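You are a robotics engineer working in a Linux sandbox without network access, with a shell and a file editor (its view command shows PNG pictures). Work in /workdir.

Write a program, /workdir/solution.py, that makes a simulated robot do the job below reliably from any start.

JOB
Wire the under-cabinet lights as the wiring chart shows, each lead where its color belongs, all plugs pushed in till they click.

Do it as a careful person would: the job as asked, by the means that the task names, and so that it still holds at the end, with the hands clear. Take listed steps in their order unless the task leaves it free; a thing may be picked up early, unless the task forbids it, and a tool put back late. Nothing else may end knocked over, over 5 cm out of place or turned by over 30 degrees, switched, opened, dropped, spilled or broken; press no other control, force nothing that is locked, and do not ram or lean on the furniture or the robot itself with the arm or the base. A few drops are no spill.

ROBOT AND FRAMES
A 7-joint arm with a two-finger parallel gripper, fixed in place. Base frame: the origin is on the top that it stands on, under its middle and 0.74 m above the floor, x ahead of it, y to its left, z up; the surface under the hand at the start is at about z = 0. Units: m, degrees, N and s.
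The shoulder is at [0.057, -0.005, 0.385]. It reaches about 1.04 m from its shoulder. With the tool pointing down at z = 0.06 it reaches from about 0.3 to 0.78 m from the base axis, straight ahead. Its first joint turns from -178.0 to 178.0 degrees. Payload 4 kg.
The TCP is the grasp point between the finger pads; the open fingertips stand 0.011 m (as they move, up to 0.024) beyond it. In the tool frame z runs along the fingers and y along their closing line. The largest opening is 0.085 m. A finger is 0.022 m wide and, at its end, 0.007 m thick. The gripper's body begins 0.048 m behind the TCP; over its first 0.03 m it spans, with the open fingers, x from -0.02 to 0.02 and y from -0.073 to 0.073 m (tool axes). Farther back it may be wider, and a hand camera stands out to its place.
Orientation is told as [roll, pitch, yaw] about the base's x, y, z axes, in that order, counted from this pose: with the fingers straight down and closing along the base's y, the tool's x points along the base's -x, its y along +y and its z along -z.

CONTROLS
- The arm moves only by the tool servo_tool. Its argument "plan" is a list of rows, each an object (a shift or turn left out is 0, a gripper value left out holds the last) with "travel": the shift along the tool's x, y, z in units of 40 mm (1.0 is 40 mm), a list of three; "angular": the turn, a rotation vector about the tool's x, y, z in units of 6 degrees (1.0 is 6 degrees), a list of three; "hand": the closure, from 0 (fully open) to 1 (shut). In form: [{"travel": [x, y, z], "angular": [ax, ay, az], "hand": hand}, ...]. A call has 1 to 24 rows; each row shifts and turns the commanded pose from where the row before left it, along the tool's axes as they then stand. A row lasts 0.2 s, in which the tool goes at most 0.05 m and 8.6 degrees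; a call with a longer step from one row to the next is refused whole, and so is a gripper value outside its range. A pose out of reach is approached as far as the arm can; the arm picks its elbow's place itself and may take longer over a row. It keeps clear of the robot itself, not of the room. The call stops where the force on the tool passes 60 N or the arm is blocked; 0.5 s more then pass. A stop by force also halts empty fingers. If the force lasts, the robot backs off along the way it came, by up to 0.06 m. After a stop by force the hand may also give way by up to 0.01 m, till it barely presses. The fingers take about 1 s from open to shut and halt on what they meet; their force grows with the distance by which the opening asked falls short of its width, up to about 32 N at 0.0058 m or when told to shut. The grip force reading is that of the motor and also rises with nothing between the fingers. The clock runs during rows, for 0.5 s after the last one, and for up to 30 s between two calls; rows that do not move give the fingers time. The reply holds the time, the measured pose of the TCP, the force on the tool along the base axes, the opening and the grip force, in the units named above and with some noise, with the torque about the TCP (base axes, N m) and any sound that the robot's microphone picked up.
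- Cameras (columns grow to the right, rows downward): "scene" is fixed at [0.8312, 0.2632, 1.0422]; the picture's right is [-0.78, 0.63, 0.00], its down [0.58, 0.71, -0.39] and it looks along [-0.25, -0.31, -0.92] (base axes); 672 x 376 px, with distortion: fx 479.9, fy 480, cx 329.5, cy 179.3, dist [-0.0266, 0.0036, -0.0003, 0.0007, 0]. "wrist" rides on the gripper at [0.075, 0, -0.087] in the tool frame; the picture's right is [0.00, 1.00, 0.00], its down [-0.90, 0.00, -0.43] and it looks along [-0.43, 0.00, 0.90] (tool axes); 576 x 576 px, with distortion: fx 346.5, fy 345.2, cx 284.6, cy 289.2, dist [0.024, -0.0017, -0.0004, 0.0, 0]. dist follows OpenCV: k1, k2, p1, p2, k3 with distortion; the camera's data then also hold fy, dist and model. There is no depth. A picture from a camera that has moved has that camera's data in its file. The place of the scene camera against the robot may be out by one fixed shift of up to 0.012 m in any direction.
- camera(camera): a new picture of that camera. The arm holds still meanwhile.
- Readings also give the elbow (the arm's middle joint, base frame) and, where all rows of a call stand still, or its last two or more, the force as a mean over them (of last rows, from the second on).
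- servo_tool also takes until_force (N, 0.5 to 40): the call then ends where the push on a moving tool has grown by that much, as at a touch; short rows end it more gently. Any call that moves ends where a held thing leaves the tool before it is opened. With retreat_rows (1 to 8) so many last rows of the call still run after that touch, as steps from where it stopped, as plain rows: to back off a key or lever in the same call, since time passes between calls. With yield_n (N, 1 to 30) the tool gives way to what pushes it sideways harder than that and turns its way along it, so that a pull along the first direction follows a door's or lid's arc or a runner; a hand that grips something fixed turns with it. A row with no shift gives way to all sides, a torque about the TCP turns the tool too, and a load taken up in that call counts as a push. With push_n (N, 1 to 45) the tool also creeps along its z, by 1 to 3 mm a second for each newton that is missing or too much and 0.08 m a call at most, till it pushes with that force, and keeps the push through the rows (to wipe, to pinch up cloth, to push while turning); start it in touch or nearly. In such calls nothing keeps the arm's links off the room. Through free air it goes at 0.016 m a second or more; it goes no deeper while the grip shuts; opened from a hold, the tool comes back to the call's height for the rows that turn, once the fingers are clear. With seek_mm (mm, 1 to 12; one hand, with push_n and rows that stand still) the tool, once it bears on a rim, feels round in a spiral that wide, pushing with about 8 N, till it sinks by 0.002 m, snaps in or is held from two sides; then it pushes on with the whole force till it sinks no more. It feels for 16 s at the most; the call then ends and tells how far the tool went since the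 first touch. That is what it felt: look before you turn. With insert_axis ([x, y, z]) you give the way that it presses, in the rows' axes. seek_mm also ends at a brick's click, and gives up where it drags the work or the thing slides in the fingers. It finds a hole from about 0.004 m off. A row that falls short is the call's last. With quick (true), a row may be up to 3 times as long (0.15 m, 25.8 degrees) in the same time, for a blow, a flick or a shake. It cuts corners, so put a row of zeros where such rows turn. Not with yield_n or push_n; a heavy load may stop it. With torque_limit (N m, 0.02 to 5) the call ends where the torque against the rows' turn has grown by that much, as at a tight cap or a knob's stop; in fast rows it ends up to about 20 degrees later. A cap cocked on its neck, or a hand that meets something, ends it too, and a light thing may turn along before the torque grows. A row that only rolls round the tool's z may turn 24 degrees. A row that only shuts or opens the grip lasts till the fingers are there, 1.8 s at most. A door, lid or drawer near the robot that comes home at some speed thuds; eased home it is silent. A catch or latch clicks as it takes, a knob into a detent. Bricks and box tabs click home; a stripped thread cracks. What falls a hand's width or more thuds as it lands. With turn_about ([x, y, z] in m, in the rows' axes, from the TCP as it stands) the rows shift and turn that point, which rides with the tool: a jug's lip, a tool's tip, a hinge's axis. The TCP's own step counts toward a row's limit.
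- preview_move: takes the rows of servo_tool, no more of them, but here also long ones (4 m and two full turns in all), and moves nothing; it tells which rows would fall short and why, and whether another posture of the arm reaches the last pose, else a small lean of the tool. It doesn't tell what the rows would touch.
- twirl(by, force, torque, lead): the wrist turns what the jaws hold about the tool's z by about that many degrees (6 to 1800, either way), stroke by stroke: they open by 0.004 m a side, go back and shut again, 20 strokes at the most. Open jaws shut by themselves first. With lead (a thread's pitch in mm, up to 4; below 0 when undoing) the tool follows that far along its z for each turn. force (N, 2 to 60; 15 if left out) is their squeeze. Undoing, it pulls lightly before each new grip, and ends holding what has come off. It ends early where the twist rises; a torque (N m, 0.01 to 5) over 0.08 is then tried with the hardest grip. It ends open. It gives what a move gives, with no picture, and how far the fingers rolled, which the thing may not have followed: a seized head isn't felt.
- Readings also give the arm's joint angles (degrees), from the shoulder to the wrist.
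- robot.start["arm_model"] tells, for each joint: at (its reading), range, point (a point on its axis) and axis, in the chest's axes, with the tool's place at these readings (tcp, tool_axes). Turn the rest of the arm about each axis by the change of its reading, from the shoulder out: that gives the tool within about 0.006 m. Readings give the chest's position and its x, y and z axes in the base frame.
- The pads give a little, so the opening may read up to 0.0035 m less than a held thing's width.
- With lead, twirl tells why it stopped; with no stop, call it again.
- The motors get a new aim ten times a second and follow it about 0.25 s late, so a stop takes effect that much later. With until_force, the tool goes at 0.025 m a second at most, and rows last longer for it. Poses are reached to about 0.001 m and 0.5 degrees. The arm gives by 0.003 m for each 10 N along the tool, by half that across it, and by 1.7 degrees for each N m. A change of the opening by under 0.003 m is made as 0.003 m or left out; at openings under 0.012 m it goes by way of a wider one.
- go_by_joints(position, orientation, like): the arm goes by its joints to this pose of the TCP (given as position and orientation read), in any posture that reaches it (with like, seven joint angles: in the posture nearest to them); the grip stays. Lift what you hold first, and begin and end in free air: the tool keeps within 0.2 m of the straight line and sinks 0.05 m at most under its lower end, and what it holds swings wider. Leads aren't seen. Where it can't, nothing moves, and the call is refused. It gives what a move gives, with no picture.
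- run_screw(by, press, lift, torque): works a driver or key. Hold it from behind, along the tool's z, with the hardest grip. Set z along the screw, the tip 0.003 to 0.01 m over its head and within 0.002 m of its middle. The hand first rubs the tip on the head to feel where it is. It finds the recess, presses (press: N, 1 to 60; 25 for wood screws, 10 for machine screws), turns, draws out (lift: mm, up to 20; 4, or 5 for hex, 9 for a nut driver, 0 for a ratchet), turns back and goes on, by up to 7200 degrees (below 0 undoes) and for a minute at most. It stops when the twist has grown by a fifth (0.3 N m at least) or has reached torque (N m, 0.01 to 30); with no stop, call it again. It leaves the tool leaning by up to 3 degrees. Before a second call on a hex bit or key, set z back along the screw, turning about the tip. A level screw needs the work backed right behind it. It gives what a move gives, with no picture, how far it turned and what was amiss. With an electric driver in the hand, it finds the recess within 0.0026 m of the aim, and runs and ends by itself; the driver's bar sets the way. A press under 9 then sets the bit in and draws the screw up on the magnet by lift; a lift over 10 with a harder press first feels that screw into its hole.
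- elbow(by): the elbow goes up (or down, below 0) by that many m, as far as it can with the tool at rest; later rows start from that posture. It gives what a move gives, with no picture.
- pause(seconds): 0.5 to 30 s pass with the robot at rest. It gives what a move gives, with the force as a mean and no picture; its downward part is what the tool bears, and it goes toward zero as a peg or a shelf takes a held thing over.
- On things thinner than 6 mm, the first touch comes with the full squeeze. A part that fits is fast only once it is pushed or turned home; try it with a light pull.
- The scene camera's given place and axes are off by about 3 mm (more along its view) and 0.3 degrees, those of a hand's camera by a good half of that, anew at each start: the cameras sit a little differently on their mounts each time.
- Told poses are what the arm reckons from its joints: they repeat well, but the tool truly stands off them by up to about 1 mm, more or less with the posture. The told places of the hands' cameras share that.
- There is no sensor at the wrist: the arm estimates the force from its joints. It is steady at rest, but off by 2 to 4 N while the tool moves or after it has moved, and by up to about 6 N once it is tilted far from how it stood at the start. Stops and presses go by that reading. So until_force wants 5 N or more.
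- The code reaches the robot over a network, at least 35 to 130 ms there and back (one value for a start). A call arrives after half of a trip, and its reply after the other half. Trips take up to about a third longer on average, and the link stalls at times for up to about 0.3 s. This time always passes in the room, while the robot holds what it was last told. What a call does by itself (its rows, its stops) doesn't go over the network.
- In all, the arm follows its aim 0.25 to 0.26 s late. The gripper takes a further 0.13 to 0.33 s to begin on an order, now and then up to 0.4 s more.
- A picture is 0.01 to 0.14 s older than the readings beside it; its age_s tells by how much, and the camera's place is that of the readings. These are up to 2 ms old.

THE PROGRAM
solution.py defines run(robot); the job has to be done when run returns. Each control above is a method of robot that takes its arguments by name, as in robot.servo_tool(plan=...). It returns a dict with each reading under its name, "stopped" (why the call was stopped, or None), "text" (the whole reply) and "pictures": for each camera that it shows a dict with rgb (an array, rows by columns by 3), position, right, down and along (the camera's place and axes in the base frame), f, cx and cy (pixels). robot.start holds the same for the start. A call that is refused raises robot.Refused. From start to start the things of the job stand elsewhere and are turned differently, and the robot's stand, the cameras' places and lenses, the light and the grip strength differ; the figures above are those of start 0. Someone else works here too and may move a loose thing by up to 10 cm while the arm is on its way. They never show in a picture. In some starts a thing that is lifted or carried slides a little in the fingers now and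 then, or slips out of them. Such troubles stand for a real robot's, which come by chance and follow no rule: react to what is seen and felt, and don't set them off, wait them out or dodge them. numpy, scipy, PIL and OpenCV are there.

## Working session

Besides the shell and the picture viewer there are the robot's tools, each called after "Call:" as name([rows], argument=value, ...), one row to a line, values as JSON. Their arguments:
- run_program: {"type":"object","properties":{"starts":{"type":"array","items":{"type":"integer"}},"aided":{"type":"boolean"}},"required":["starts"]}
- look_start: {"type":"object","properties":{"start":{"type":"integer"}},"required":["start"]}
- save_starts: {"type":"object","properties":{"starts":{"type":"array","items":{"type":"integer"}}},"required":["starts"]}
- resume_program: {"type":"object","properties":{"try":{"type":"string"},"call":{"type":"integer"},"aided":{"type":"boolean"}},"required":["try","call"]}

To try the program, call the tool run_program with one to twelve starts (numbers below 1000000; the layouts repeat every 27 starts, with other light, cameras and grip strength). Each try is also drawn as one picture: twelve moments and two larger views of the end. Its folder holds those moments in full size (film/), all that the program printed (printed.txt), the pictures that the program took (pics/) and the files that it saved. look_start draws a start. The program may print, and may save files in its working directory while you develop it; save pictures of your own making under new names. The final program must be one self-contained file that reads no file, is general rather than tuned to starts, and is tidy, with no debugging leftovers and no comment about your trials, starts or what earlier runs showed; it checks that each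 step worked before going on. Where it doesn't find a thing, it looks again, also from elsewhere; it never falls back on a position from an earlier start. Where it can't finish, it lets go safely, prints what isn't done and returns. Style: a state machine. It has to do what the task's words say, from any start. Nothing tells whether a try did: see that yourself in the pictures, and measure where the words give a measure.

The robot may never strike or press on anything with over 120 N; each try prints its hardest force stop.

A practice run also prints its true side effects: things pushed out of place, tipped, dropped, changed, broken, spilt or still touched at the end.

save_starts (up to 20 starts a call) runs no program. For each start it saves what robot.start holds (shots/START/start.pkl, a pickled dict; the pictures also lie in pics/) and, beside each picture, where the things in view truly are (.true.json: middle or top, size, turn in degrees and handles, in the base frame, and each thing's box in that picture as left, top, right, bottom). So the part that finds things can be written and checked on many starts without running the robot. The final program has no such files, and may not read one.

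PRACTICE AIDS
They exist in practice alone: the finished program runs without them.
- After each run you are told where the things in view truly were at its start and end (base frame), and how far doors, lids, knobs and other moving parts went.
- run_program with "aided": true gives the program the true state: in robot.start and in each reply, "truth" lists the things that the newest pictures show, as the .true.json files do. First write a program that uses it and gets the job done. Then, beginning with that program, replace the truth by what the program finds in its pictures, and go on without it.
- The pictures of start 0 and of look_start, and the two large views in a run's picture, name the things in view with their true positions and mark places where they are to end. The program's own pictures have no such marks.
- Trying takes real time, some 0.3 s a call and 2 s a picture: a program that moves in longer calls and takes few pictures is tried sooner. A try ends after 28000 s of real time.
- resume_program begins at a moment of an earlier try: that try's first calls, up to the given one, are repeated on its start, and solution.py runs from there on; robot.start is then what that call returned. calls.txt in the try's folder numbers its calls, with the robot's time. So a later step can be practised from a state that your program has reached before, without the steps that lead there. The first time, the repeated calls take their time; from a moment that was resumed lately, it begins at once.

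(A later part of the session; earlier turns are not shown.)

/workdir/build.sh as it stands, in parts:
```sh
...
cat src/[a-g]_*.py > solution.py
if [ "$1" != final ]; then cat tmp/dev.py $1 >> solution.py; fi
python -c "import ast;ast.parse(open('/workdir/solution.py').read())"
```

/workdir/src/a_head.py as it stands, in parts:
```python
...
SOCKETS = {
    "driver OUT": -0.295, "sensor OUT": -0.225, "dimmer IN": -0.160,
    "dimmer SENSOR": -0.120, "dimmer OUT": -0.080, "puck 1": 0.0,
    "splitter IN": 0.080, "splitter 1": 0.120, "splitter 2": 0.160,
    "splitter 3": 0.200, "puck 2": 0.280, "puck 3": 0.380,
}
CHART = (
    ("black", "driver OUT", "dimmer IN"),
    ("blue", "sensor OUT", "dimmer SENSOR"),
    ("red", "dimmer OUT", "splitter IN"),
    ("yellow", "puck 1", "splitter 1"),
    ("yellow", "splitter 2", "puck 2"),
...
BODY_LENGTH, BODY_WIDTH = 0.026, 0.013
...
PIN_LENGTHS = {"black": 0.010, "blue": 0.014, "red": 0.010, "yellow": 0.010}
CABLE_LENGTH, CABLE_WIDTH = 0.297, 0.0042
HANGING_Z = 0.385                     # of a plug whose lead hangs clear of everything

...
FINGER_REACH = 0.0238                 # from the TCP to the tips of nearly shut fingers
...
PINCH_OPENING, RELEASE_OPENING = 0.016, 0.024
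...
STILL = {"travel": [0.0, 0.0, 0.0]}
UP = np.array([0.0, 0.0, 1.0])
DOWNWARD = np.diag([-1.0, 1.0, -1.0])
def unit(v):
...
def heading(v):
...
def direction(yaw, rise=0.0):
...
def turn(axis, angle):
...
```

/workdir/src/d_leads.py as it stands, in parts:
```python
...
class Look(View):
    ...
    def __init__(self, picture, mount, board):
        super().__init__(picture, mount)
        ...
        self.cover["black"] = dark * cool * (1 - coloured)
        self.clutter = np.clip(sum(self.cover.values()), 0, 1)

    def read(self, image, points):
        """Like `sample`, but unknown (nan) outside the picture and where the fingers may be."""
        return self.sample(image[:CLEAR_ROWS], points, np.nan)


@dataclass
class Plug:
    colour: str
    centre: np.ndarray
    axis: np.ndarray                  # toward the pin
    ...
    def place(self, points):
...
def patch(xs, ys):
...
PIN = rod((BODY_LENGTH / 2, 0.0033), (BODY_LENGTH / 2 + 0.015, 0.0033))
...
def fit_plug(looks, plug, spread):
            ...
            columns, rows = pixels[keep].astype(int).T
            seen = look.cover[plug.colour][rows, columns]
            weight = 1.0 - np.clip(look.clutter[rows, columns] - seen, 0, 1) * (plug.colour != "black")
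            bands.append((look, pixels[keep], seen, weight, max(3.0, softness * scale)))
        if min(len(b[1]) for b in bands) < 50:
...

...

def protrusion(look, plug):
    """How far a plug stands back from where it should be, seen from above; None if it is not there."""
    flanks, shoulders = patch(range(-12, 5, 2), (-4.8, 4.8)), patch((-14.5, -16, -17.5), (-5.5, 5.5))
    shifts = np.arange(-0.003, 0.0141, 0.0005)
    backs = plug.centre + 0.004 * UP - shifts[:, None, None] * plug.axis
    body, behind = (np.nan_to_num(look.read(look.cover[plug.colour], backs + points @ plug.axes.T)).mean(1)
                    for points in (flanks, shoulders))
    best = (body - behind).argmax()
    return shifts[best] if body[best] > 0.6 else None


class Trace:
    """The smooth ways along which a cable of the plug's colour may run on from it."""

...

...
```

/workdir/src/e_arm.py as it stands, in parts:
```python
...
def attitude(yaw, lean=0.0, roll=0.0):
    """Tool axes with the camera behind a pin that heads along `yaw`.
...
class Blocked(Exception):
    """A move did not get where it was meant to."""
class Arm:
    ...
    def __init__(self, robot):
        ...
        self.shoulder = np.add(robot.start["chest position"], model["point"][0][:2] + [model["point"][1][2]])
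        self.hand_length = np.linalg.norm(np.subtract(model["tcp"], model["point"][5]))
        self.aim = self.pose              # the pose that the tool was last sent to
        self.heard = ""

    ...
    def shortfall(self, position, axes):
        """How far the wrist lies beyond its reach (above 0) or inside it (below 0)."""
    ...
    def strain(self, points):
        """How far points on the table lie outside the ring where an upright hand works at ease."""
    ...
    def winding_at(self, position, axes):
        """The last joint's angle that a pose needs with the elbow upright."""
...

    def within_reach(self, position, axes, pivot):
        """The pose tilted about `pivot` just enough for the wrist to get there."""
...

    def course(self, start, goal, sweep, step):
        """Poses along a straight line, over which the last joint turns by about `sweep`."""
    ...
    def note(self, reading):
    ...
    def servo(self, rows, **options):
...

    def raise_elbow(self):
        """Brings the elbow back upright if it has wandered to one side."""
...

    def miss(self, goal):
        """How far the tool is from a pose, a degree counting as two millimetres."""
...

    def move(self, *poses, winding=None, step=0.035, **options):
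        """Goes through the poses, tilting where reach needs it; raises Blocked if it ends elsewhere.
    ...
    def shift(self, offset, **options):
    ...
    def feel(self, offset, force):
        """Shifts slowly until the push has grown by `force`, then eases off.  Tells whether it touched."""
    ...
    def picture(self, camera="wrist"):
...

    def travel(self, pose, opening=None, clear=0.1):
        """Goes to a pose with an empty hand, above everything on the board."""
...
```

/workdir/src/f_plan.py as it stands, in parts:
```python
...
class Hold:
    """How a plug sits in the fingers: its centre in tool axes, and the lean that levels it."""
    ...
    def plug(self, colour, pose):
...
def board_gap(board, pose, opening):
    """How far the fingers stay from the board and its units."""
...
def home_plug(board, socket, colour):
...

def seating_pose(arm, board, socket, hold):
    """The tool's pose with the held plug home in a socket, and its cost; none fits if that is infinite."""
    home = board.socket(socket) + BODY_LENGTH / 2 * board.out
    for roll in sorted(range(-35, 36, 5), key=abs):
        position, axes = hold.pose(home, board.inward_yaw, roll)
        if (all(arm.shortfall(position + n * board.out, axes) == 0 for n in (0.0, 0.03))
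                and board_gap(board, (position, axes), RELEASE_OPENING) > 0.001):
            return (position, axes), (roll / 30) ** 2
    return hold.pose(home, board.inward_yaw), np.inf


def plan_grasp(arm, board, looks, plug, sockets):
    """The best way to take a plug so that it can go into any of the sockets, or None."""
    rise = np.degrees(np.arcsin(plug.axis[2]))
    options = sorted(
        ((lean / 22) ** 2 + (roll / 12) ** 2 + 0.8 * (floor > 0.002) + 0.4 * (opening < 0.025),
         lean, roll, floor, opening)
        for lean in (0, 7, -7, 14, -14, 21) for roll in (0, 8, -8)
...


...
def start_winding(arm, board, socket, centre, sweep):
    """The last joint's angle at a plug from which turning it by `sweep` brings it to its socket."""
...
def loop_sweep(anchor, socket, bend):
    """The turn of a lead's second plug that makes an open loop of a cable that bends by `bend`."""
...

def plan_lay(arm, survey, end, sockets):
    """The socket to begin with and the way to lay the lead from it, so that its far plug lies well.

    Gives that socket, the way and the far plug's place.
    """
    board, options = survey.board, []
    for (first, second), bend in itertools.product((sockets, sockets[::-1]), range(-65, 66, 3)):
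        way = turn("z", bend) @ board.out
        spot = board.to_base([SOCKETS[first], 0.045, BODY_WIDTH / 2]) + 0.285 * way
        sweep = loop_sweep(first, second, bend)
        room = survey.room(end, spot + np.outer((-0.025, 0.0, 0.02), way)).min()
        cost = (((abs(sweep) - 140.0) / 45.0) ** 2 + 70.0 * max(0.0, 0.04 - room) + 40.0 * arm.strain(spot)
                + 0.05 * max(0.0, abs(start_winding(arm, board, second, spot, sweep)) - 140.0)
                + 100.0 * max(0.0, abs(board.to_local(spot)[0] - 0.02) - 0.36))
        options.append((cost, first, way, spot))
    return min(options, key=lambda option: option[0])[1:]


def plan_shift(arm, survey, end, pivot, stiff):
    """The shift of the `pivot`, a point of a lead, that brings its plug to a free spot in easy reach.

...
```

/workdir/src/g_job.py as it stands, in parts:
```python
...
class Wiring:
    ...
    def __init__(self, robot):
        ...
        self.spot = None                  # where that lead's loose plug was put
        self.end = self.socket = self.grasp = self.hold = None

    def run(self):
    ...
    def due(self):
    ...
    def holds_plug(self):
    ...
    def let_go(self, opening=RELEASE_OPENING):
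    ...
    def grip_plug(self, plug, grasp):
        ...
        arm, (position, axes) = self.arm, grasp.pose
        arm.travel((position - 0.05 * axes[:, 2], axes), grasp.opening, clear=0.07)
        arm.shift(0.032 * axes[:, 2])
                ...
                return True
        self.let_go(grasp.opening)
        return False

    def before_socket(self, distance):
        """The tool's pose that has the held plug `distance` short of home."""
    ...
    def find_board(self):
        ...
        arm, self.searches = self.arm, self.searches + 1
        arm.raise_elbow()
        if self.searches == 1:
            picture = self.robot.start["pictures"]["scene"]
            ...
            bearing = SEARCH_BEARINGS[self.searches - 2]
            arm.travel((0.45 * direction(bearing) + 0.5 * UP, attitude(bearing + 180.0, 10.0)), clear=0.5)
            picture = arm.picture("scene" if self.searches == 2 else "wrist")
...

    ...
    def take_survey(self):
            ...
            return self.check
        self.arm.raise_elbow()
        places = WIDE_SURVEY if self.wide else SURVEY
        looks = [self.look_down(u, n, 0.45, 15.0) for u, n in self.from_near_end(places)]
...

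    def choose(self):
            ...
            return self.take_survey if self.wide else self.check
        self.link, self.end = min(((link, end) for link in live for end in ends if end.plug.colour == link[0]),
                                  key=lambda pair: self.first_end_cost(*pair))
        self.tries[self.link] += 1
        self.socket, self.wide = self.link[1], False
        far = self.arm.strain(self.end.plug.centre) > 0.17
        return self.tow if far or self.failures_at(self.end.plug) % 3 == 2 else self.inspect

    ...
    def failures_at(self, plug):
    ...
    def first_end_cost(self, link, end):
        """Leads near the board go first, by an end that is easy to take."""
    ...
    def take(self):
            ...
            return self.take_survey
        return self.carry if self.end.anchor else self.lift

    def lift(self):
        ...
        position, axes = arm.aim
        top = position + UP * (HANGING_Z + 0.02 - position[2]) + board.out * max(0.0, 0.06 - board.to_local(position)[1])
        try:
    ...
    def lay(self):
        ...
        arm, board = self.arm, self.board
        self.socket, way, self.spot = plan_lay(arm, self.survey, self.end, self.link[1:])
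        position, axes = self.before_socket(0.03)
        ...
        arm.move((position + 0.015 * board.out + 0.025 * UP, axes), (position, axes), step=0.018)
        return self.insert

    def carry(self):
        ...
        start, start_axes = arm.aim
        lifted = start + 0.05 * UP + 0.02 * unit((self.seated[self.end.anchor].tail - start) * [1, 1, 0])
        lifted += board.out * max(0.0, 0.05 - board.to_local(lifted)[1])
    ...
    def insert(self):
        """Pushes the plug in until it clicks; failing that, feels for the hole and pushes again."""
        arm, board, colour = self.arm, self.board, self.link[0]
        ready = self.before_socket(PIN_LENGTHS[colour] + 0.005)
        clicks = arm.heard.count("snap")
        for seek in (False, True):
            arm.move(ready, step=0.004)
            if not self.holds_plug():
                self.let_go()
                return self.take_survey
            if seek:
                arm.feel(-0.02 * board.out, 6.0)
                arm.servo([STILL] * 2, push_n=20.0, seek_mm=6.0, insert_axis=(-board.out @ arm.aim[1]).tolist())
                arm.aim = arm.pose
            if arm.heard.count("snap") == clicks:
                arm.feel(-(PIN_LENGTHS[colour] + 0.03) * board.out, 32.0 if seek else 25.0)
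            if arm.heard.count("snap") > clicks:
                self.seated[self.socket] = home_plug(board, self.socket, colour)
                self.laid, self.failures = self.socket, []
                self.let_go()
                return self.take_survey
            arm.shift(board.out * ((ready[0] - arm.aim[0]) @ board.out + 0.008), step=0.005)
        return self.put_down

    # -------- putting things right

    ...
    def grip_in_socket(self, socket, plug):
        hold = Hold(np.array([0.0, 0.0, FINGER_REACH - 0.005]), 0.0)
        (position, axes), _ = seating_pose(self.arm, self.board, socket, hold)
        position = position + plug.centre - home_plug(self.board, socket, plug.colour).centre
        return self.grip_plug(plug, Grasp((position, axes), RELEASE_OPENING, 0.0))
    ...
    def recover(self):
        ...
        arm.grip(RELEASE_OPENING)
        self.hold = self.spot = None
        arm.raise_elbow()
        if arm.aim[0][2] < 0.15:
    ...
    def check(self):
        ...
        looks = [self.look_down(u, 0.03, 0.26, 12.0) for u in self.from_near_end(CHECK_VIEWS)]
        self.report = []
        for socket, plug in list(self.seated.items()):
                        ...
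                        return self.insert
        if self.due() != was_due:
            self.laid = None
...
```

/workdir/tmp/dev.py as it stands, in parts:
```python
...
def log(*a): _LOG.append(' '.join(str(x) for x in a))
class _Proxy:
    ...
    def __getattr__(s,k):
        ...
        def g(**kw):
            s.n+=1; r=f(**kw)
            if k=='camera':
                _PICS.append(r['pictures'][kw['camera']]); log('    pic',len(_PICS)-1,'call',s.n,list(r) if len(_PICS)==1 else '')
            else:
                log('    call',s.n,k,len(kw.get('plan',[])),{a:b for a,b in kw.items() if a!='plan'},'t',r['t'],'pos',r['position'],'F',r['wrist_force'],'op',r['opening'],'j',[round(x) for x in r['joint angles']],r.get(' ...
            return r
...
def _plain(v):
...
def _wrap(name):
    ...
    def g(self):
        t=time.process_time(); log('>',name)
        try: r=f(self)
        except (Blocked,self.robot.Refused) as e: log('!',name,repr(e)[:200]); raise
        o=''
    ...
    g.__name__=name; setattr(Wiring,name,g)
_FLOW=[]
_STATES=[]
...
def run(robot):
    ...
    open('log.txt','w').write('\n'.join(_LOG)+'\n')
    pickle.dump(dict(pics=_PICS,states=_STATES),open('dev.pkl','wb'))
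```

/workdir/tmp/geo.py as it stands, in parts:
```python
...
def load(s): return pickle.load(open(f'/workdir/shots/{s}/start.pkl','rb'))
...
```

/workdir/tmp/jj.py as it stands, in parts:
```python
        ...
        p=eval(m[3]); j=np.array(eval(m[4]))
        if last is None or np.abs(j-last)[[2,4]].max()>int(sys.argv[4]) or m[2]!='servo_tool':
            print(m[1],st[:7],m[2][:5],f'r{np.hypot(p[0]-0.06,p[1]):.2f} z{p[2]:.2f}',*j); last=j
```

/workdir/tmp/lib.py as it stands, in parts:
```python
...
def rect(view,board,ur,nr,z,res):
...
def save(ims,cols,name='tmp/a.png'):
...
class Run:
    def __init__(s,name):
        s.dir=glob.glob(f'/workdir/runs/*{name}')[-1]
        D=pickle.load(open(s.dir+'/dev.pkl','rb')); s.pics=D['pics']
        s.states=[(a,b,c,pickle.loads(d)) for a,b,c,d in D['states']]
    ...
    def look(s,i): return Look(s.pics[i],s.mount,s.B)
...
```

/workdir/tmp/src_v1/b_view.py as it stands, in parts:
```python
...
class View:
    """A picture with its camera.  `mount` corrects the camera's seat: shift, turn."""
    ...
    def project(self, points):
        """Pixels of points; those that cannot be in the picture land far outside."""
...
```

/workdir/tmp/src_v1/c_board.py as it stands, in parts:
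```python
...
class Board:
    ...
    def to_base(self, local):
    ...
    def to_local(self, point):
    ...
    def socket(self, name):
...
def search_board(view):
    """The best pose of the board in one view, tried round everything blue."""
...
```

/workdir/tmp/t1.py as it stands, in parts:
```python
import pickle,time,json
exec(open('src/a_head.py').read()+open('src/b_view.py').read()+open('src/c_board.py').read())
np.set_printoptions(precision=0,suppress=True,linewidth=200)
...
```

View /workdir/tmp/a.png

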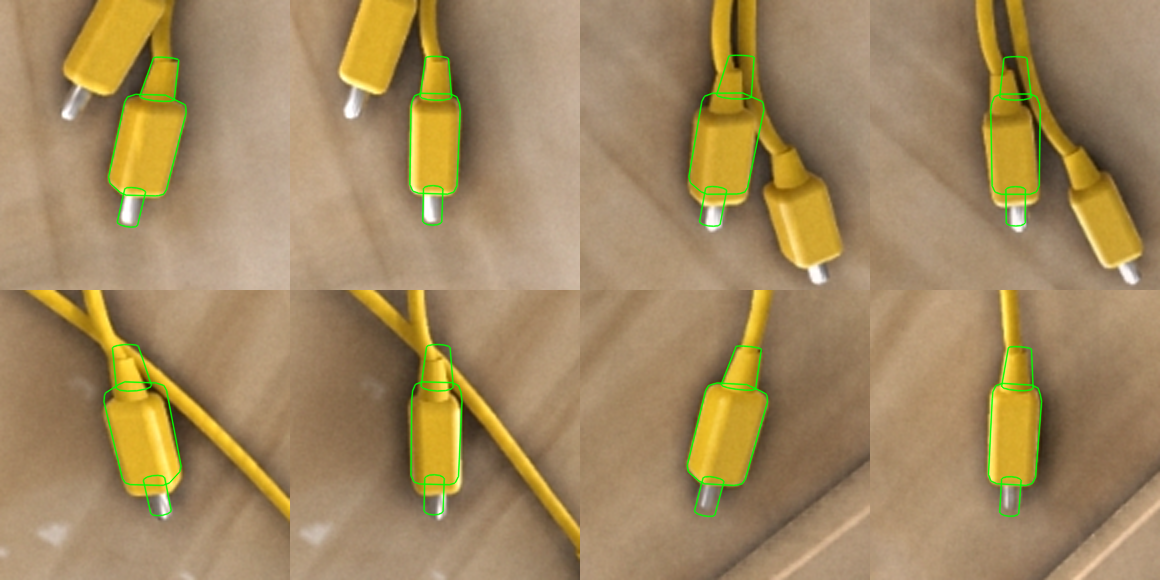

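```bash
cd /workdir && python - <<'E'
exec(open('/workdir/tmp/lib.py').read())
for s in range(27):
    d=pickle.load(open(f'/workdir/shots/{s}/start.pkl','rb')); B,sc=search_board(View(d['pictures']['scene']))
    r={k:np.hypot(*(B.socket(k)+0.013*B.out-[0.06,0,0])[:2]) for k in SOCKETS}
    b=B.to_local([0.06,0,0])
    print(s,f'{sc:.2f} yaw {B.yaw:.0f} shoulder u {b[0]:.2f} n {b[1]:.2f} rmin {min(r.values()):.2f} rmax {max(r.values()):.2f}',end=' | ' if s%2==0 else '\n')
E
```

```text
0 0.87 yaw 132 shoulder u 0.34 n -0.26 rmin 0.27 rmax 0.69 | 1 0.93 yaw 46 shoulder u -0.37 n -0.23 rmin 0.26 rmax 0.79
2 0.93 yaw 45 shoulder u -0.37 n -0.24 rmin 0.26 rmax 0.79 | 3 0.92 yaw 136 shoulder u 0.25 n -0.22 rmin 0.24 rmax 0.60
4 0.90 yaw 136 shoulder u 0.36 n -0.23 rmin 0.25 rmax 0.70 | 5 0.94 yaw 45 shoulder u -0.37 n -0.23 rmin 0.25 rmax 0.79
6 0.94 yaw 46 shoulder u -0.37 n -0.24 rmin 0.26 rmax 0.79 | 7 0.95 yaw 135 shoulder u 0.35 n -0.19 rmin 0.20 rmax 0.67
8 0.91 yaw 45 shoulder u -0.38 n -0.23 rmin 0.25 rmax 0.79 | 9 0.94 yaw 135 shoulder u 0.24 n -0.24 rmin 0.26 rmax 0.60
10 0.92 yaw 135 shoulder u 0.26 n -0.24 rmin 0.25 rmax 0.61 | 11 0.80 yaw 44 shoulder u -0.37 n -0.22 rmin 0.24 rmax 0.78
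12 0.93 yaw 136 shoulder u 0.36 n -0.18 rmin 0.19 rmax 0.68 | 13 0.93 yaw 135 shoulder u 0.35 n -0.24 rmin 0.25 rmax 0.69
14 0.95 yaw 46 shoulder u -0.36 n -0.25 rmin 0.27 rmax 0.79 | 15 0.93 yaw 44 shoulder u -0.37 n -0.24 rmin 0.26 rmax 0.79
16 0.89 yaw 181 shoulder u 0.33 n -0.26 rmin 0.27 rmax 0.68 | 17 0.95 yaw 135 shoulder u 0.35 n -0.23 rmin 0.24 rmax 0.69
18 0.90 yaw 137 shoulder u 0.27 n -0.25 rmin 0.26 rmax 0.62 | 19 0.94 yaw 45 shoulder u -0.37 n -0.24 rmin 0.26 rmax 0.79
20 0.94 yaw 45 shoulder u -0.37 n -0.23 rmin 0.25 rmax 0.78 | 21 0.95 yaw 45 shoulder u -0.36 n -0.24 rmin 0.26 rmax 0.78
22 0.89 yaw 134 shoulder u 0.33 n -0.24 rmin 0.26 rmax 0.68 | 23 0.96 yaw 136 shoulder u 0.31 n -0.23 rmin 0.24 rmax 0.65
24 0.91 yaw 89 shoulder u -0.42 n -0.21 rmin 0.26 rmax 0.83 | 25 0.95 yaw 136 shoulder u 0.25 n -0.24 rmin 0.25 rmax 0.60
26 0.89 yaw 177 shoulder u 0.33 n -0.35 rmin 0.36 rmax 0.72 | 
```

```bash
cd /workdir && cat > tmp/v9.py <<'E'
exec(open('/workdir/tmp/lib.py').read())
R=Run('019_start3'); ims=[];k=0
for name,n,npic,st in R.states:
    if name=='inspect':
        if k in (7,8,14):
            for i in (npic-2,npic-1):
                L=R.look(i); p=Plug(**st['end']['plug']); c=np.round(L.project(p.centre)).astype(int)
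                light=cv2.GaussianBlur(L.rgb.astype(np.float32),(0,0),0.7).mean(2)+1
                groove=1-light/cv2.morphologyEx(light,cv2.MORPH_CLOSE,np.ones((5,5)))
                cov=L.cover['yellow']; cut=cov*(1-np.clip((groove-0.1)/0.12,0,1))
                r=int(round(0.0028*L.focal[0]/np.linalg.norm(p.centre-L.origin)))
                op=cv2.morphologyEx(cut,cv2.MORPH_OPEN,cv2.getStructuringElement(cv2.MORPH_ELLIPSE,(2*r+1,2*r+1)))
                im=(np.dstack([cov,cut,op])*255).astype(np.uint8)
                ims.append(cv2.resize(im[c[1]-60:c[1]+50,c[0]-45:c[0]+45],None,fx=2,fy=2))
        k+=1
save(ims,6)
E
python tmp/v9.py
```

```text
(no output)
```

View /workdir/tmp/a.png

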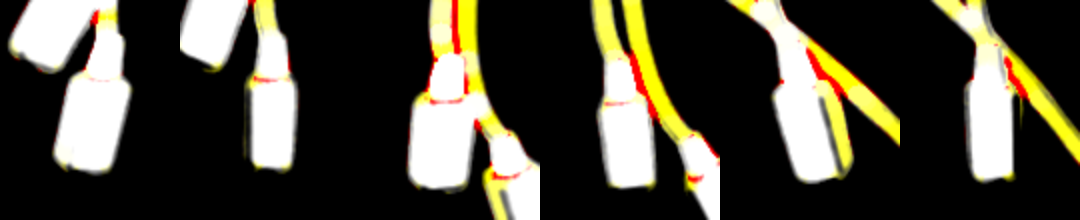

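```bash
cd /workdir && cat > tmp/ed.py <<'E'
def sub(path,old,new,count=1):
    path='/workdir/'+path; s=open(path).read(); assert old in s,(path,old); open(path,'w').write(s.replace(old,new,count))
def between(path,a,b,new):
    path='/workdir/'+path; s=open(path).read(); i=s.index(a); j=s.index(b,i) if b else len(s); open(path,'w').write(s[:i]+new+s[j:])
E
python - <<'E'
exec(open('/workdir/tmp/ed.py').read())
p='src/d_leads.py'
sub(p,'''        self.clutter = np.clip(sum(self.cover.values()), 0, 1)

''','''        self.clutter = np.clip(sum(self.cover.values()), 0, 1)
        self.seams = np.clip((0.9 - light / cv2.morphologyEx(light, cv2.MORPH_CLOSE, np.ones((5, 5)))) / 0.12, 0, 1)

    def bulk(self, colour, scale):
        """A colour's cover without its cables, at `scale` pixels to the metre."""
        if colour == "black":
            return self.cover[colour]
        disc = cv2.getStructuringElement(cv2.MORPH_ELLIPSE, (2 * round(0.0028 * scale) + 1,) * 2)
        return cv2.morphologyEx(self.cover[colour] * (1.0 - self.seams), cv2.MORPH_OPEN, disc)

''')
sub(p,'seen = look.cover[plug.colour][rows, columns]','seen = look.bulk(plug.colour, scale)[rows, columns]')
sub(p,'''            weight = 1.0 - np.clip(look.clutter[rows, columns] - seen, 0, 1) * (plug.colour != "black")
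''','''            weight = 1.0 - np.clip(look.clutter[rows, columns] - seen, 0, 1) * (plug.colour != "black")
''')
between(p,'def protrusion','class Trace','''def protrusion(look, plug):
    """How far a plug stands back from where it should be, seen from above; None if it is not there."""
    backs = np.arange(-3.0, 30.0, 0.5)
    strips = plug.place(patch(-backs, np.arange(-10.0, 10.5, 0.5))).reshape(len(backs), -1, 3) + 0.003 * UP
    widths = 0.0205 * np.nan_to_num(look.read(look.cover[plug.colour], strips)).mean(1)
    body = np.median(widths[backs < 8.0])
    if body < 0.0095:
        return None
    shoulder = backs[np.argmax((backs > 8.0) & (widths < 0.8 * body))]
    return shoulder / 1000.0 - BODY_LENGTH / 2


''')
E
python tmp/iv.py 019_start3 7 8 14 17; cat > tmp/v10.py <<'E'
exec(open('/workdir/tmp/lib.py').read())
for r in sys.argv[1:]:
  R=Run(r); prev=None
  for name,n,npic,st in R.states:
    if name=='check' and npic-prev[2]>=4:
        Ls=[R.look(i) for i in range(prev[2],prev[2]+4)]; o=[]
        for colour,a,b in CHART:
            for s in (a,b):
                pl=home_plug(R.B,s,colour); g=protrusion(min(Ls,key=lambda L:np.linalg.norm(pl.centre-L.origin)),pl); o.append('  - ' if g is None else f'{g*1000:4.1f}')
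        print(r,n,*o)
    prev=(name,n,npic)
E
python tmp/v10.py 019_start4 019_start3 018_start0 018_start4 | head -24
```

```text
7 call 167 (array([364.9611, 276.8404,   6.4955]), np.float64(0.85)) 0.4
8 call 181 (array([331.5991, 280.4524,   6.5019]), np.float64(0.86)) 0.5
14 call 326 (array([189.5779, 274.2665,   6.5042]), np.float64(0.84)) 0.4
17 call 384 (array([312.2561,  39.4944,   6.4991]), np.float64(0.86)) 0.4
019_start4 303 -0.5  0.0 -0.5 -0.5 -1.5 -1.5 -2.0 -2.0 -2.5 -2.5 -2.5 -3.5
019_start4 320  0.0  0.0 -0.5 -0.5 -1.5 -1.5 -2.0 -2.0 -2.0 -2.5 -2.0 -3.5
019_start4 340 -0.5 -0.5 -1.0 -0.5 -1.5 -1.5 -2.0 -2.0 -2.0 -2.0 -2.5 -3.5
019_start4 357 -0.5  0.0 -0.5  0.0 -1.5 -1.5 -2.0 -2.0 -2.0 -2.0 -2.5 -3.5
019_start4 373  0.0 -0.5 -0.5 -0.5 -1.5 -1.0 -2.0 -2.0 -2.0 -2.0 -2.5 -3.5
019_start4 388  0.0  0.0 -0.5  0.0 -1.5 -1.5 -2.0 -2.0 -2.0 -2.0 -2.5 -3.5
019_start3 464  0.5 -0.5 -0.5 -0.5 -1.0  0.5 -2.5 -2.0 -2.5  0.0 -3.0 -3.0
019_start3 480  0.5 -0.5 -0.5  0.0 -1.5  0.5 -2.5 -2.5 -2.5  0.0 -2.5 -3.5
019_start3 498  1.0 -1.0 -0.5 -0.5 -2.0  1.0 -2.5 -2.0 -2.5 -2.5 -2.5 -3.0
019_start3 517  0.5 -1.0 -0.5 -0.5 -1.5 -1.5 -2.5 -2.5 -2.5 -2.5 -2.5 -3.0
019_start3 529  0.5 -1.0 -0.5 -0.5 -1.5  0.5 -2.0 -2.5 -2.5 -2.5 -2.5 -3.0
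019_start3 572  0.5 -0.5 -0.5 -0.5 -1.5  0.5 -2.5 -2.0   -   0.5   -  -3.5
019_start3 623  0.5 -1.0 -0.5 -0.5 -2.0  0.5 -2.5 -2.5   -   1.0 -3.0 -3.0
019_start3 639  0.5 -0.5 -0.5 -0.5 -1.5  1.0 -2.5 -2.5   -   0.5 -3.0 -3.5
019_start3 657  0.5 -1.0 -0.5  0.0 -1.0  0.5 -2.5 -2.5   -   0.5 -3.0 -3.5
019_start3 673  0.5 -0.5 -0.5 -0.5 -1.5  0.5 -2.5 -2.5   -   1.0 -2.5 -3.0
019_start3 692  0.5 -0.5 -1.0 -0.5 -1.5  0.5 -2.5 -2.5   -   1.0 -2.5 -3.0
018_start0 423  0.0  0.0 -0.5   -  -1.5 -1.0 -2.5 -2.0 -2.5 -3.0 -2.5 -2.5
018_start4 590 -1.0 -0.5 -1.0 -0.5 -2.0 -2.0   -    -  -3.0   -   0.0   - 
```

View /workdir/tmp/a.png

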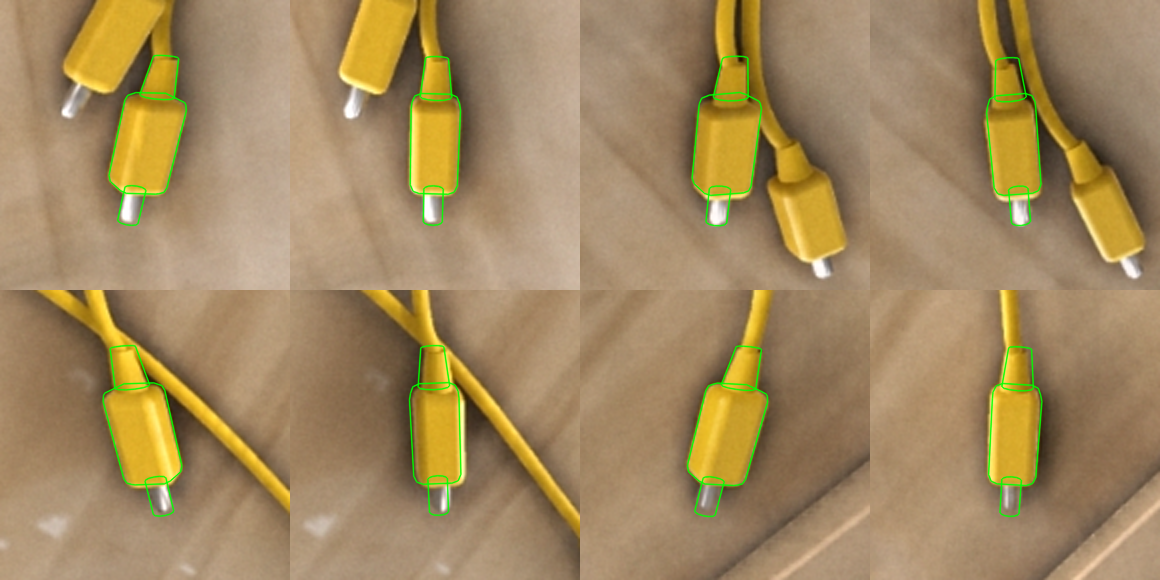

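```bash
cd /workdir && cat > tmp/cv.py <<'E'
# check views: RUN call...
exec(open('/workdir/tmp/lib.py').read())
R=Run(sys.argv[1]); prev=None; ims=[]
for name,n,npic,st in R.states:
    if name=='check' and (len(sys.argv)<3 or str(n) in sys.argv[2:]):
        Ls=[R.look(i) for i in range(prev[2],prev[2]+4)]
        for s,u in SOCKETS.items():
            L=min(Ls,key=lambda L:np.linalg.norm(R.B.socket(s)-L.origin))
            im=rect(L,R.B,(u-0.0165,u+0.0165),(-0.012,0.055),0.035,0.00033).copy(); im[int(0.038/0.00033),::3]=(0,255,0); im[int(0.012/0.00033),::3]=(0,255,0); ims.append(im)
    prev=(name,n,npic)
save(ims,12)
E
python tmp/cv.py 019_start3 464 498 529; awk "/call 44[0-9] /,/call 456 /" runs/019_start3/log.txt | grep -E "call|^<" | sed -E "s/'insert_axis.*\]\}/}/; s/servo_tool //; s/stopped in row [0-9]+: /!/; s/the force on the tool changed.*//" | cut -c1-180 | head -20
```

```text
    call 440 4 {} t 1068.5 pos [0.3276, 0.454, 0.1037] F [0.3, 0.0, 0.2] op 0.0239 j [86, 58, 47, 91, -50, 54, -103]  
    pic 90 call 441 
< inspect  yellow [366.6 260.6   6.5] yaw -39 rise 0 sc 91 -> puck 2 cost 0.10 op 25 low 1.5 at [363. 258.] => take cpu 0.4
    call 442 3 {} t 1070.3 pos [0.3323, 0.4205, 0.0752] F [-0.7, -1.4, -0.2] op 0.0239 j [79, 56, 39, 102, -62, 42, -87]  
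    call 443 2 {} t 1071.3 pos [0.3308, 0.4195, 0.0762] F [-0.8, -1.7, -0.2] op 0.0239 j [79, 55, 39, 103, -62, 42, -87]  
    call 444 2 {} t 1072.3 pos [0.3294, 0.4232, 0.0442] F [0.8, -1.2, 0.1] op 0.0239 j [77, 58, 36, 102, -65, 38, -84]  
    call 445 9 {'until_force': 8.0} t 1074.8 pos [0.3298, 0.4257, 0.0266] F [0.1, -2.1, 0.9] op 0.0239 j [76, 60, 34, 101, -67, 37, -83]  
    call 446 1 {} t 1076.2 pos [0.3297, 0.4256, 0.0265] F [0.0, -1.9, 1.0] op 0.0129 j [76, 60, 34, 102, -67, 37, -83]  
< take [-2.  -0.  20.4] 7.1 op 12.9 => carry cpu 0.0
    call 447 13 {} t 1079.5 pos [0.2868, 0.3122, 0.0792] F [0.2, -1.1, -1.4] op 0.0131 j [68, 46, 24, 118, -47, 28, -24]  
    call 448 12 {} t 1082.5 pos [0.2396, 0.2177, 0.0517] F [-0.8, -1.3, -0.6] op 0.0131 j [54, 47, 6, 131, -27, 10, 22]  
< carry  => insert cpu 0.0
    call 449 5 {} t 1084.1 pos [0.2289, 0.2069, 0.0511] F [1.6, -0.3, -0.4] op 0.0131 j [53, 47, 4, 134, -27, 7, 22]  
    call 450 21 {'until_force': 25.0} t 1089.0 pos [0.2172, 0.196, 0.0527] F [1.0, 0.6, -0.4] op 0.0129 j [49, 47, -2, 139, -28, -1, 22] snap !
    call 451 1 {} t 1090.0 pos [0.217, 0.1959, 0.0526] F [0.1, 0.0, -0.2] op 0.0239 j [49, 47, -2, 139, -28, -1, 22]  
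    call 452 3 {} t 1091.2 pos [0.2195, 0.1985, 0.0931] F [0.4, -0.5, -0.8] op 0.0239 j [54, 38, 5, 139, -26, 9, 21]  
< insert  => take_survey cpu 0.0
< take_survey  => check cpu 0.0
    call 453 5 {} t 1093.1 pos [0.1728, 0.2302, 0.1644] F [0.4, -2.3, 0.1] op 0.0239 j [94, 24, 31, 141, -20, 19, -2]  
    pic 91 call 454 
```

View /workdir/tmp/a.png

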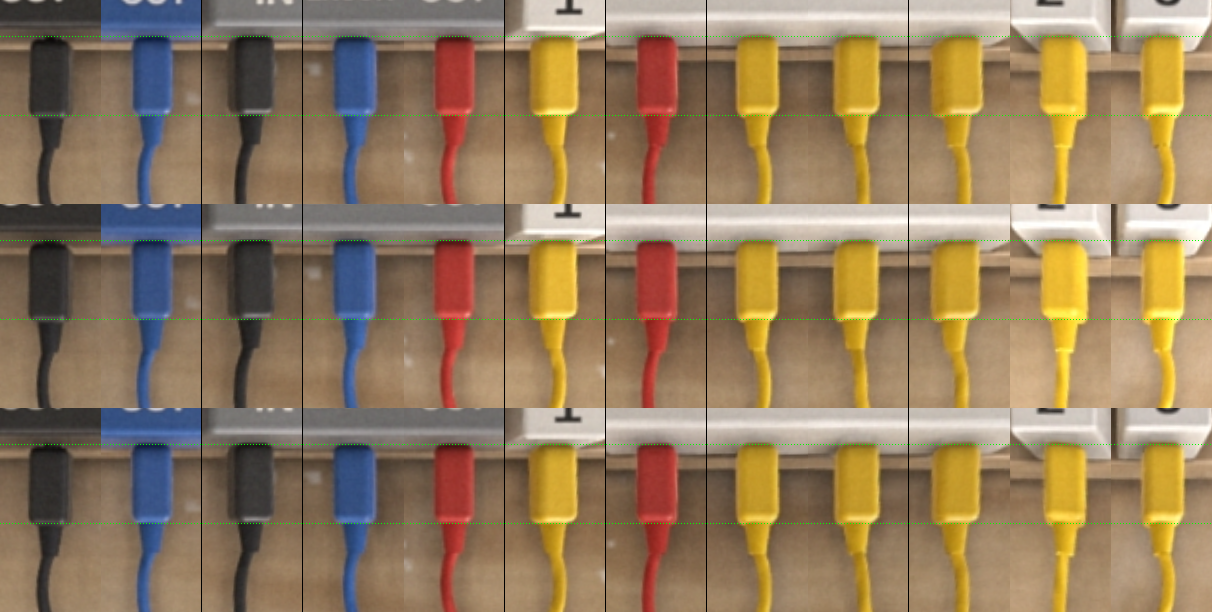

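```bash
cd /workdir && python - <<'E'
exec(open('/workdir/tmp/ed.py').read())
p='src/d_leads.py'
sub(p,'''    shoulder = backs[np.argmax((backs > 8.0) & (widths < 0.8 * body))]
    return shoulder / 1000.0 - BODY_LENGTH / 2
''','''    shoulder = 8.0 + 0.5 * np.clip((widths[backs > 8.0] / body - 0.7) / 0.2, 0, 1).sum()
    return shoulder / 1000.0 - BODY_LENGTH / 2
''')
p='src/e_arm.py'
sub(p,'''        self.hand_length = np.linalg.norm(np.subtract(model["tcp"], model["point"][5]))
''','''        joints = np.array([model["point"][index] for index in (1, 3, 5)] + [model["tcp"]])
        self.upper_arm, self.forearm, self.hand_length = np.linalg.norm(np.diff(joints, axis=0), axis=1)
''')
between(p,'    def raise_elbow','    def miss(','')
sub(p,'    def within_reach','''    def posture(self, position, axes):
        """About the joint angles for a pose with the elbow upright."""
        wrist, a, b = self.wrist(position, axes), self.upper_arm, self.forearm
        bend = np.degrees(np.arccos(np.clip((wrist @ wrist - a * a - b * b) / (2 * a * b), -1, 1)))
        tilt = np.degrees(np.arccos(unit(wrist)[2])) - heading([a, 0, 0] + b * direction(bend))
        return [heading(wrist), tilt, 0.0, bend, 0.0, 180.0 - tilt - bend, self.winding_at(position, axes)]

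    def within_reach''')
between(p,'    def travel',None,'''    def swing(self, position, axes):
        """Goes to a pose in free air by the joints, which also sets the elbow upright."""
        orientation = Rotation.from_matrix(axes @ DOWNWARD).as_euler("xyz", degrees=True)
        try:
            self.note(self.robot.go_by_joints(position=position.tolist(), orientation=orientation.tolist(),
                                              like=[float(angle) for angle in self.posture(position, axes)]))
        except self.robot.Refused:
            self.move((position, axes), winding=self.winding_at(position, axes))
            return
        self.aim = self.pose
        if self.reading["stopped"]:
            raise Blocked(self.reading["stopped"])

    def travel(self, pose, opening=None):
        """Goes to a pose with an empty hand; far ways lead through free air above the board."""
        (start, start_axes), (goal, axes) = self.aim, pose
        if np.linalg.norm((goal - start)[:2]) > 0.2 or Rotation.from_matrix(start_axes.T @ axes).magnitude() > 0.6:
            if start[2] < FREE_Z - 0.01:
                self.shift(UP * (FREE_Z - start[2]))
            above = np.r_[goal[:2], max(goal[2], FREE_Z)]
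            self.swing(*self.within_reach(above, axes, above))
            if goal[2] >= FREE_Z and opening is None:
                return
        start, start_axes = self.aim
        poses = [pose]
        if np.linalg.norm((goal - start)[:2]) > 0.02:
            if start[2] < LOW_Z:
                poses.insert(0, (np.r_[start[:2], LOW_Z], start_axes))
            if goal[2] < LOW_Z:
                poses.insert(-1, (np.r_[goal[:2], LOW_Z], axes))
        self.move(*poses, opening=opening)

''')
sub('src/a_head.py','STILL =','LOW_Z, FREE_Z = 0.09, 0.16             # heights of the TCP for short ways and for long ones\nSTILL =')
p='src/f_plan.py'
between(p,'def seating_pose','def plan_grasp','''def seating_pose(arm, board, socket, hold):
    """The tool's pose with the held plug home in a socket, and its cost; none fits if that is infinite.

    The hand rolls about the pin where the wrist would be out of reach or cramped.
    """
    home = board.socket(socket) + BODY_LENGTH / 2 * board.out
    poses = [(roll, hold.pose(home, board.inward_yaw, roll)) for roll in range(-35, 36, 5)]
    options = [((roll / 25) ** 2 + (max(0.0, 0.33 - np.linalg.norm(arm.wrist(*pose))) / 0.05) ** 2, pose)
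               for roll, pose in poses]
    for cost, (position, axes) in sorted(options, key=lambda option: option[0]):
        if (all(arm.shortfall(position + n * board.out, axes) == 0 for n in (0.0, 0.03))
                and board_gap(board, (position, axes), RELEASE_OPENING) > 0.001):
            return (position, axes), cost
    return hold.pose(home, board.inward_yaw), np.inf


''')
between(p,'def plan_lay','def plan_shift','''def plan_lay(arm, survey, end, sockets):
    """Where to lay a lead's far plug: the socket to begin with, the way's slant from it and the spot."""
    board, options = survey.board, []
    for (first, second), slant in itertools.product((sockets, sockets[::-1]), range(-58, 59, 2)):
        way = turn("z", slant) @ board.out
        spot = board.to_base([SOCKETS[first], 0.0, BODY_WIDTH / 2]) + 0.33 * way
        sweep = loop_sweep(first, second, 1.4 * slant)
        room = survey.room(end, spot + np.outer((-0.025, 0.0, 0.02), way)).min()
        cost = (((abs(sweep) - 135.0) / 50.0) ** 2 + (max(0.0, 0.07 - room) / 0.03) ** 2 + 40.0 * arm.strain(spot)
                + 0.05 * max(0.0, abs(start_winding(arm, board, second, spot, sweep)) - 140.0)
                + 100.0 * max(0.0, abs(board.to_local(spot)[0] - 0.02) - 0.38))
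        options.append((cost, first, slant, spot))
    return min(options, key=lambda option: option[0])[1:]


''')
p='src/g_job.py'
s=open('/workdir/'+p).read(); s=s.replace('        self.arm.raise_elbow()\n','').replace('        arm.raise_elbow()\n',''); open('/workdir/'+p,'w').write(s)
sub(p,'attitude(bearing + 180.0, 10.0)), clear=0.5)','attitude(bearing + 180.0, 10.0)))')
sub(p,'grasp.opening, clear=0.07)','grasp.opening)')
between(p,'        self.socket, way, self.spot = plan_lay','        return self.insert','''        self.socket, slant, self.spot = plan_lay(arm, self.survey, self.end, self.link[1:])
        position, axes = self.before_socket(0.03)
        hover = board.to_base([SOCKETS[self.socket], 0.005, HANGING_Z]) + 0.335 * turn("z", 1.4 * slant) @ board.out
        arm.move((hover, axes), winding=arm.winding_at(position, axes), step=0.018)
        arm.move((position + 0.015 * board.out + 0.025 * UP, axes), (position, axes), step=0.018)
''')
sub(p,'UP * (HANGING_Z + 0.02 - position[2])','UP * (HANGING_Z - position[2])')
sub('src/a_head.py','HANGING_Z = 0.385                     # of a plug whose lead hangs clear of everything','HANGING_Z = 0.405                     # of the TCP when a held lead hangs clear of everything')
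sub(p,'''        return self.carry if self.end.anchor else self.lift
''','''        return self.carry if self.end.anchor or self.on_top else self.lift
''')
sub(p,'''        self.end = self.socket = self.grasp = self.hold = None
''','''        self.on_top = False               # whether the chosen lead was only just put down
        self.pushed_again = set()         # sockets
        self.end = self.socket = self.grasp = self.hold = None
''')
sub(p,'''        self.link, self.end = min(((link, end) for link in live for end in ends if end.plug.colour == link[0]),
                                  key=lambda pair: self.first_end_cost(*pair))
        self.tries[self.link] += 1
        self.socket, self.wide = self.link[1], False
''','''        again = [end for end in ends if self.on_top and self.link in live and end.plug.colour == self.link[0]
                 and np.linalg.norm(end.plug.centre - self.spot) < 0.025 and self.failures_at(end.plug) == 0]
        self.on_top, self.wide = bool(again), False
        if again:
            self.end = again[0]
        else:
            self.link, self.end = min(((link, end) for link in live for end in ends if end.plug.colour == link[0]),
                                      key=lambda pair: self.first_end_cost(*pair))
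        self.tries[self.link] += 1
''')
between(p,'        lifted = start + 0.05 * UP','        return self.insert','''        lifted = start + 0.05 * UP + 0.02 * unit((self.end.course[20] - start) * [1, 1, 0])
        lifted += board.out * max(0.0, 0.05 - board.to_local(lifted)[1])
        near = position + 0.015 * board.out + 0.03 * UP
        self.spot, self.on_top = None, False
        arm.move((lifted, start_axes), (0.25 * lifted + 0.75 * near, axes), (near, axes), (position, axes),
                 winding=arm.winding_at(position, axes), step=0.02)
''')
between(p,'        ready = self.before_socket(PIN','    # -------- putting','''        ready = self.before_socket(PIN_LENGTHS[colour] + 0.005)
        clicks = arm.heard.count("snap")
        for seek in (False, True):
            arm.move(ready, step=0.004)
            if not self.holds_plug():
                self.let_go()
                return self.take_survey
            arm.feel(-(PIN_LENGTHS[colour] + 0.03) * board.out, 6.0 if seek else 25.0)
            if seek and arm.heard.count("snap") == clicks:
                arm.servo([STILL] * 2, push_n=25.0, seek_mm=6.0, insert_axis=(-board.out @ arm.aim[1]).tolist())
                arm.aim = arm.pose
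            if arm.heard.count("snap") > clicks:
                self.seated[self.socket] = home_plug(board, self.socket, colour)
                self.laid, self.failures = self.socket, []
                self.let_go()
                return self.take_survey
            arm.shift(board.out * ((ready[0] - arm.aim[0]) @ board.out + 0.008), step=0.005)
        self.on_top = not set(self.link[1:]) & set(self.seated)
        return self.put_down

''')
between(p,'        hold = Hold(np.array','        position = position + plug.centre','''        holds = [Hold(np.array([0.0, 0.0, FINGER_REACH - 0.005]), lean) for lean in (0.0, 7.0, 14.0, 21.0)]
        (position, axes), _ = min((seating_pose(self.arm, self.board, socket, hold) for hold in holds),
                                  key=lambda option: option[1])
''')
sub(p,'''        self.hold = self.spot = None
''','''        self.hold, self.spot, self.on_top = None, None, False
''')
between(p,'        self.report = []','        if self.due() != was_due','''        gaps = {socket: protrusion(min(looks, key=lambda look: np.linalg.norm(plug.centre - look.origin)), plug)
                for socket, plug in self.seated.items()}
        self.report = list(gaps.values())
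        self.seated = {socket: plug for socket, plug in self.seated.items() if gaps[socket] is not None}
        for socket, plug in self.seated.items():
            if gaps[socket] > 0.0025 and socket not in self.pushed_again:
                self.pushed_again.add(socket)
                if self.grip_in_socket(socket, Plug(plug.colour, plug.centre + gaps[socket] * board.out, plug.axis)):
                    arm.feel(-(gaps[socket] + 0.015) * board.out, 25.0)
                    self.let_go()
                self.laid = None
                return self.check
''')
p='tmp/dev.py'
sub(p,"        try: r=f(self)\n","        if name in('lift','carry','insert'): self.arm.picture(); _HAND.append((name,len(_PICS)-1,_plain(self.hold),self.link[0],self.arm.opening))\n        try: r=f(self)\n")
sub(p,"_FLOW=[]","_FLOW=[]; _HAND=[]")
sub(p,"states=_STATES)","states=_STATES,hand=_HAND)")
sub(p,"            s.n+=1; r=f(**kw)\n","            try: r=f(**kw)\n            except s.Refused as e: log('    refused',k,str(e)[:200]); raise\n            s.n+=1\n")
sub(p,"if a!='plan'}","if a in('until_force','seek_mm')}")
sub(p,"'pops',","'refused',sum('refused' in l for l in _LOG),'pops',")
sub('tmp/lib.py',"s.pics=D['pics']","s.pics=D['pics']; s.hand=D.get('hand')")
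E
python tmp/v10.py 019_start4 019_start3 018_start0 018_start4 | sed -n '1p;3p;7,12p;18,19p'; ./build.sh
```

```text
019_start4 303 -0.9 -0.7 -1.0 -1.0 -2.2 -2.1 -2.6 -2.6 -2.8 -1.1 -3.0 -4.2
019_start4 340 -1.0 -1.0 -1.3 -1.0 -2.0 -1.8 -2.6 -2.3 -2.6 -0.6 -2.8 -3.7
019_start3 464 -0.0 -1.3 -1.1 -0.9 -1.5 -0.3 -2.8 -2.1 -3.1 -0.8 -3.3 -3.7
019_start3 480  0.1 -1.3 -1.0 -0.8 -2.0 -0.0 -2.8 -2.5 -3.1 -0.5 -3.0 -3.7
019_start3 498  0.2 -1.5 -1.1 -1.1 -2.3  0.2 -2.9 -2.0 -2.8 -2.6 -3.0 -3.7
019_start3 517 -0.1 -1.5 -1.2 -1.0 -2.1 -0.4 -2.8 -2.2 -2.9 -1.5 -3.0 -3.5
019_start3 529 -0.2 -1.7 -1.2 -0.9 -1.6 -0.1 -2.7 -2.3 -3.1 -0.8 -3.2 -3.4
019_start3 572  0.1 -1.1 -0.9 -1.1 -2.1 -0.2 -3.1 -2.3   -   0.2   -  -3.7
018_start0 423 -0.7 -0.4 -0.8   -  -1.4 -1.4 -2.8 -2.7 -2.9 -2.2 -3.0 -3.1
018_start4 590 -1.4 -1.2 -1.6 -1.3 -2.6 -2.0   -    -  -3.4   -  -0.2   - 
```

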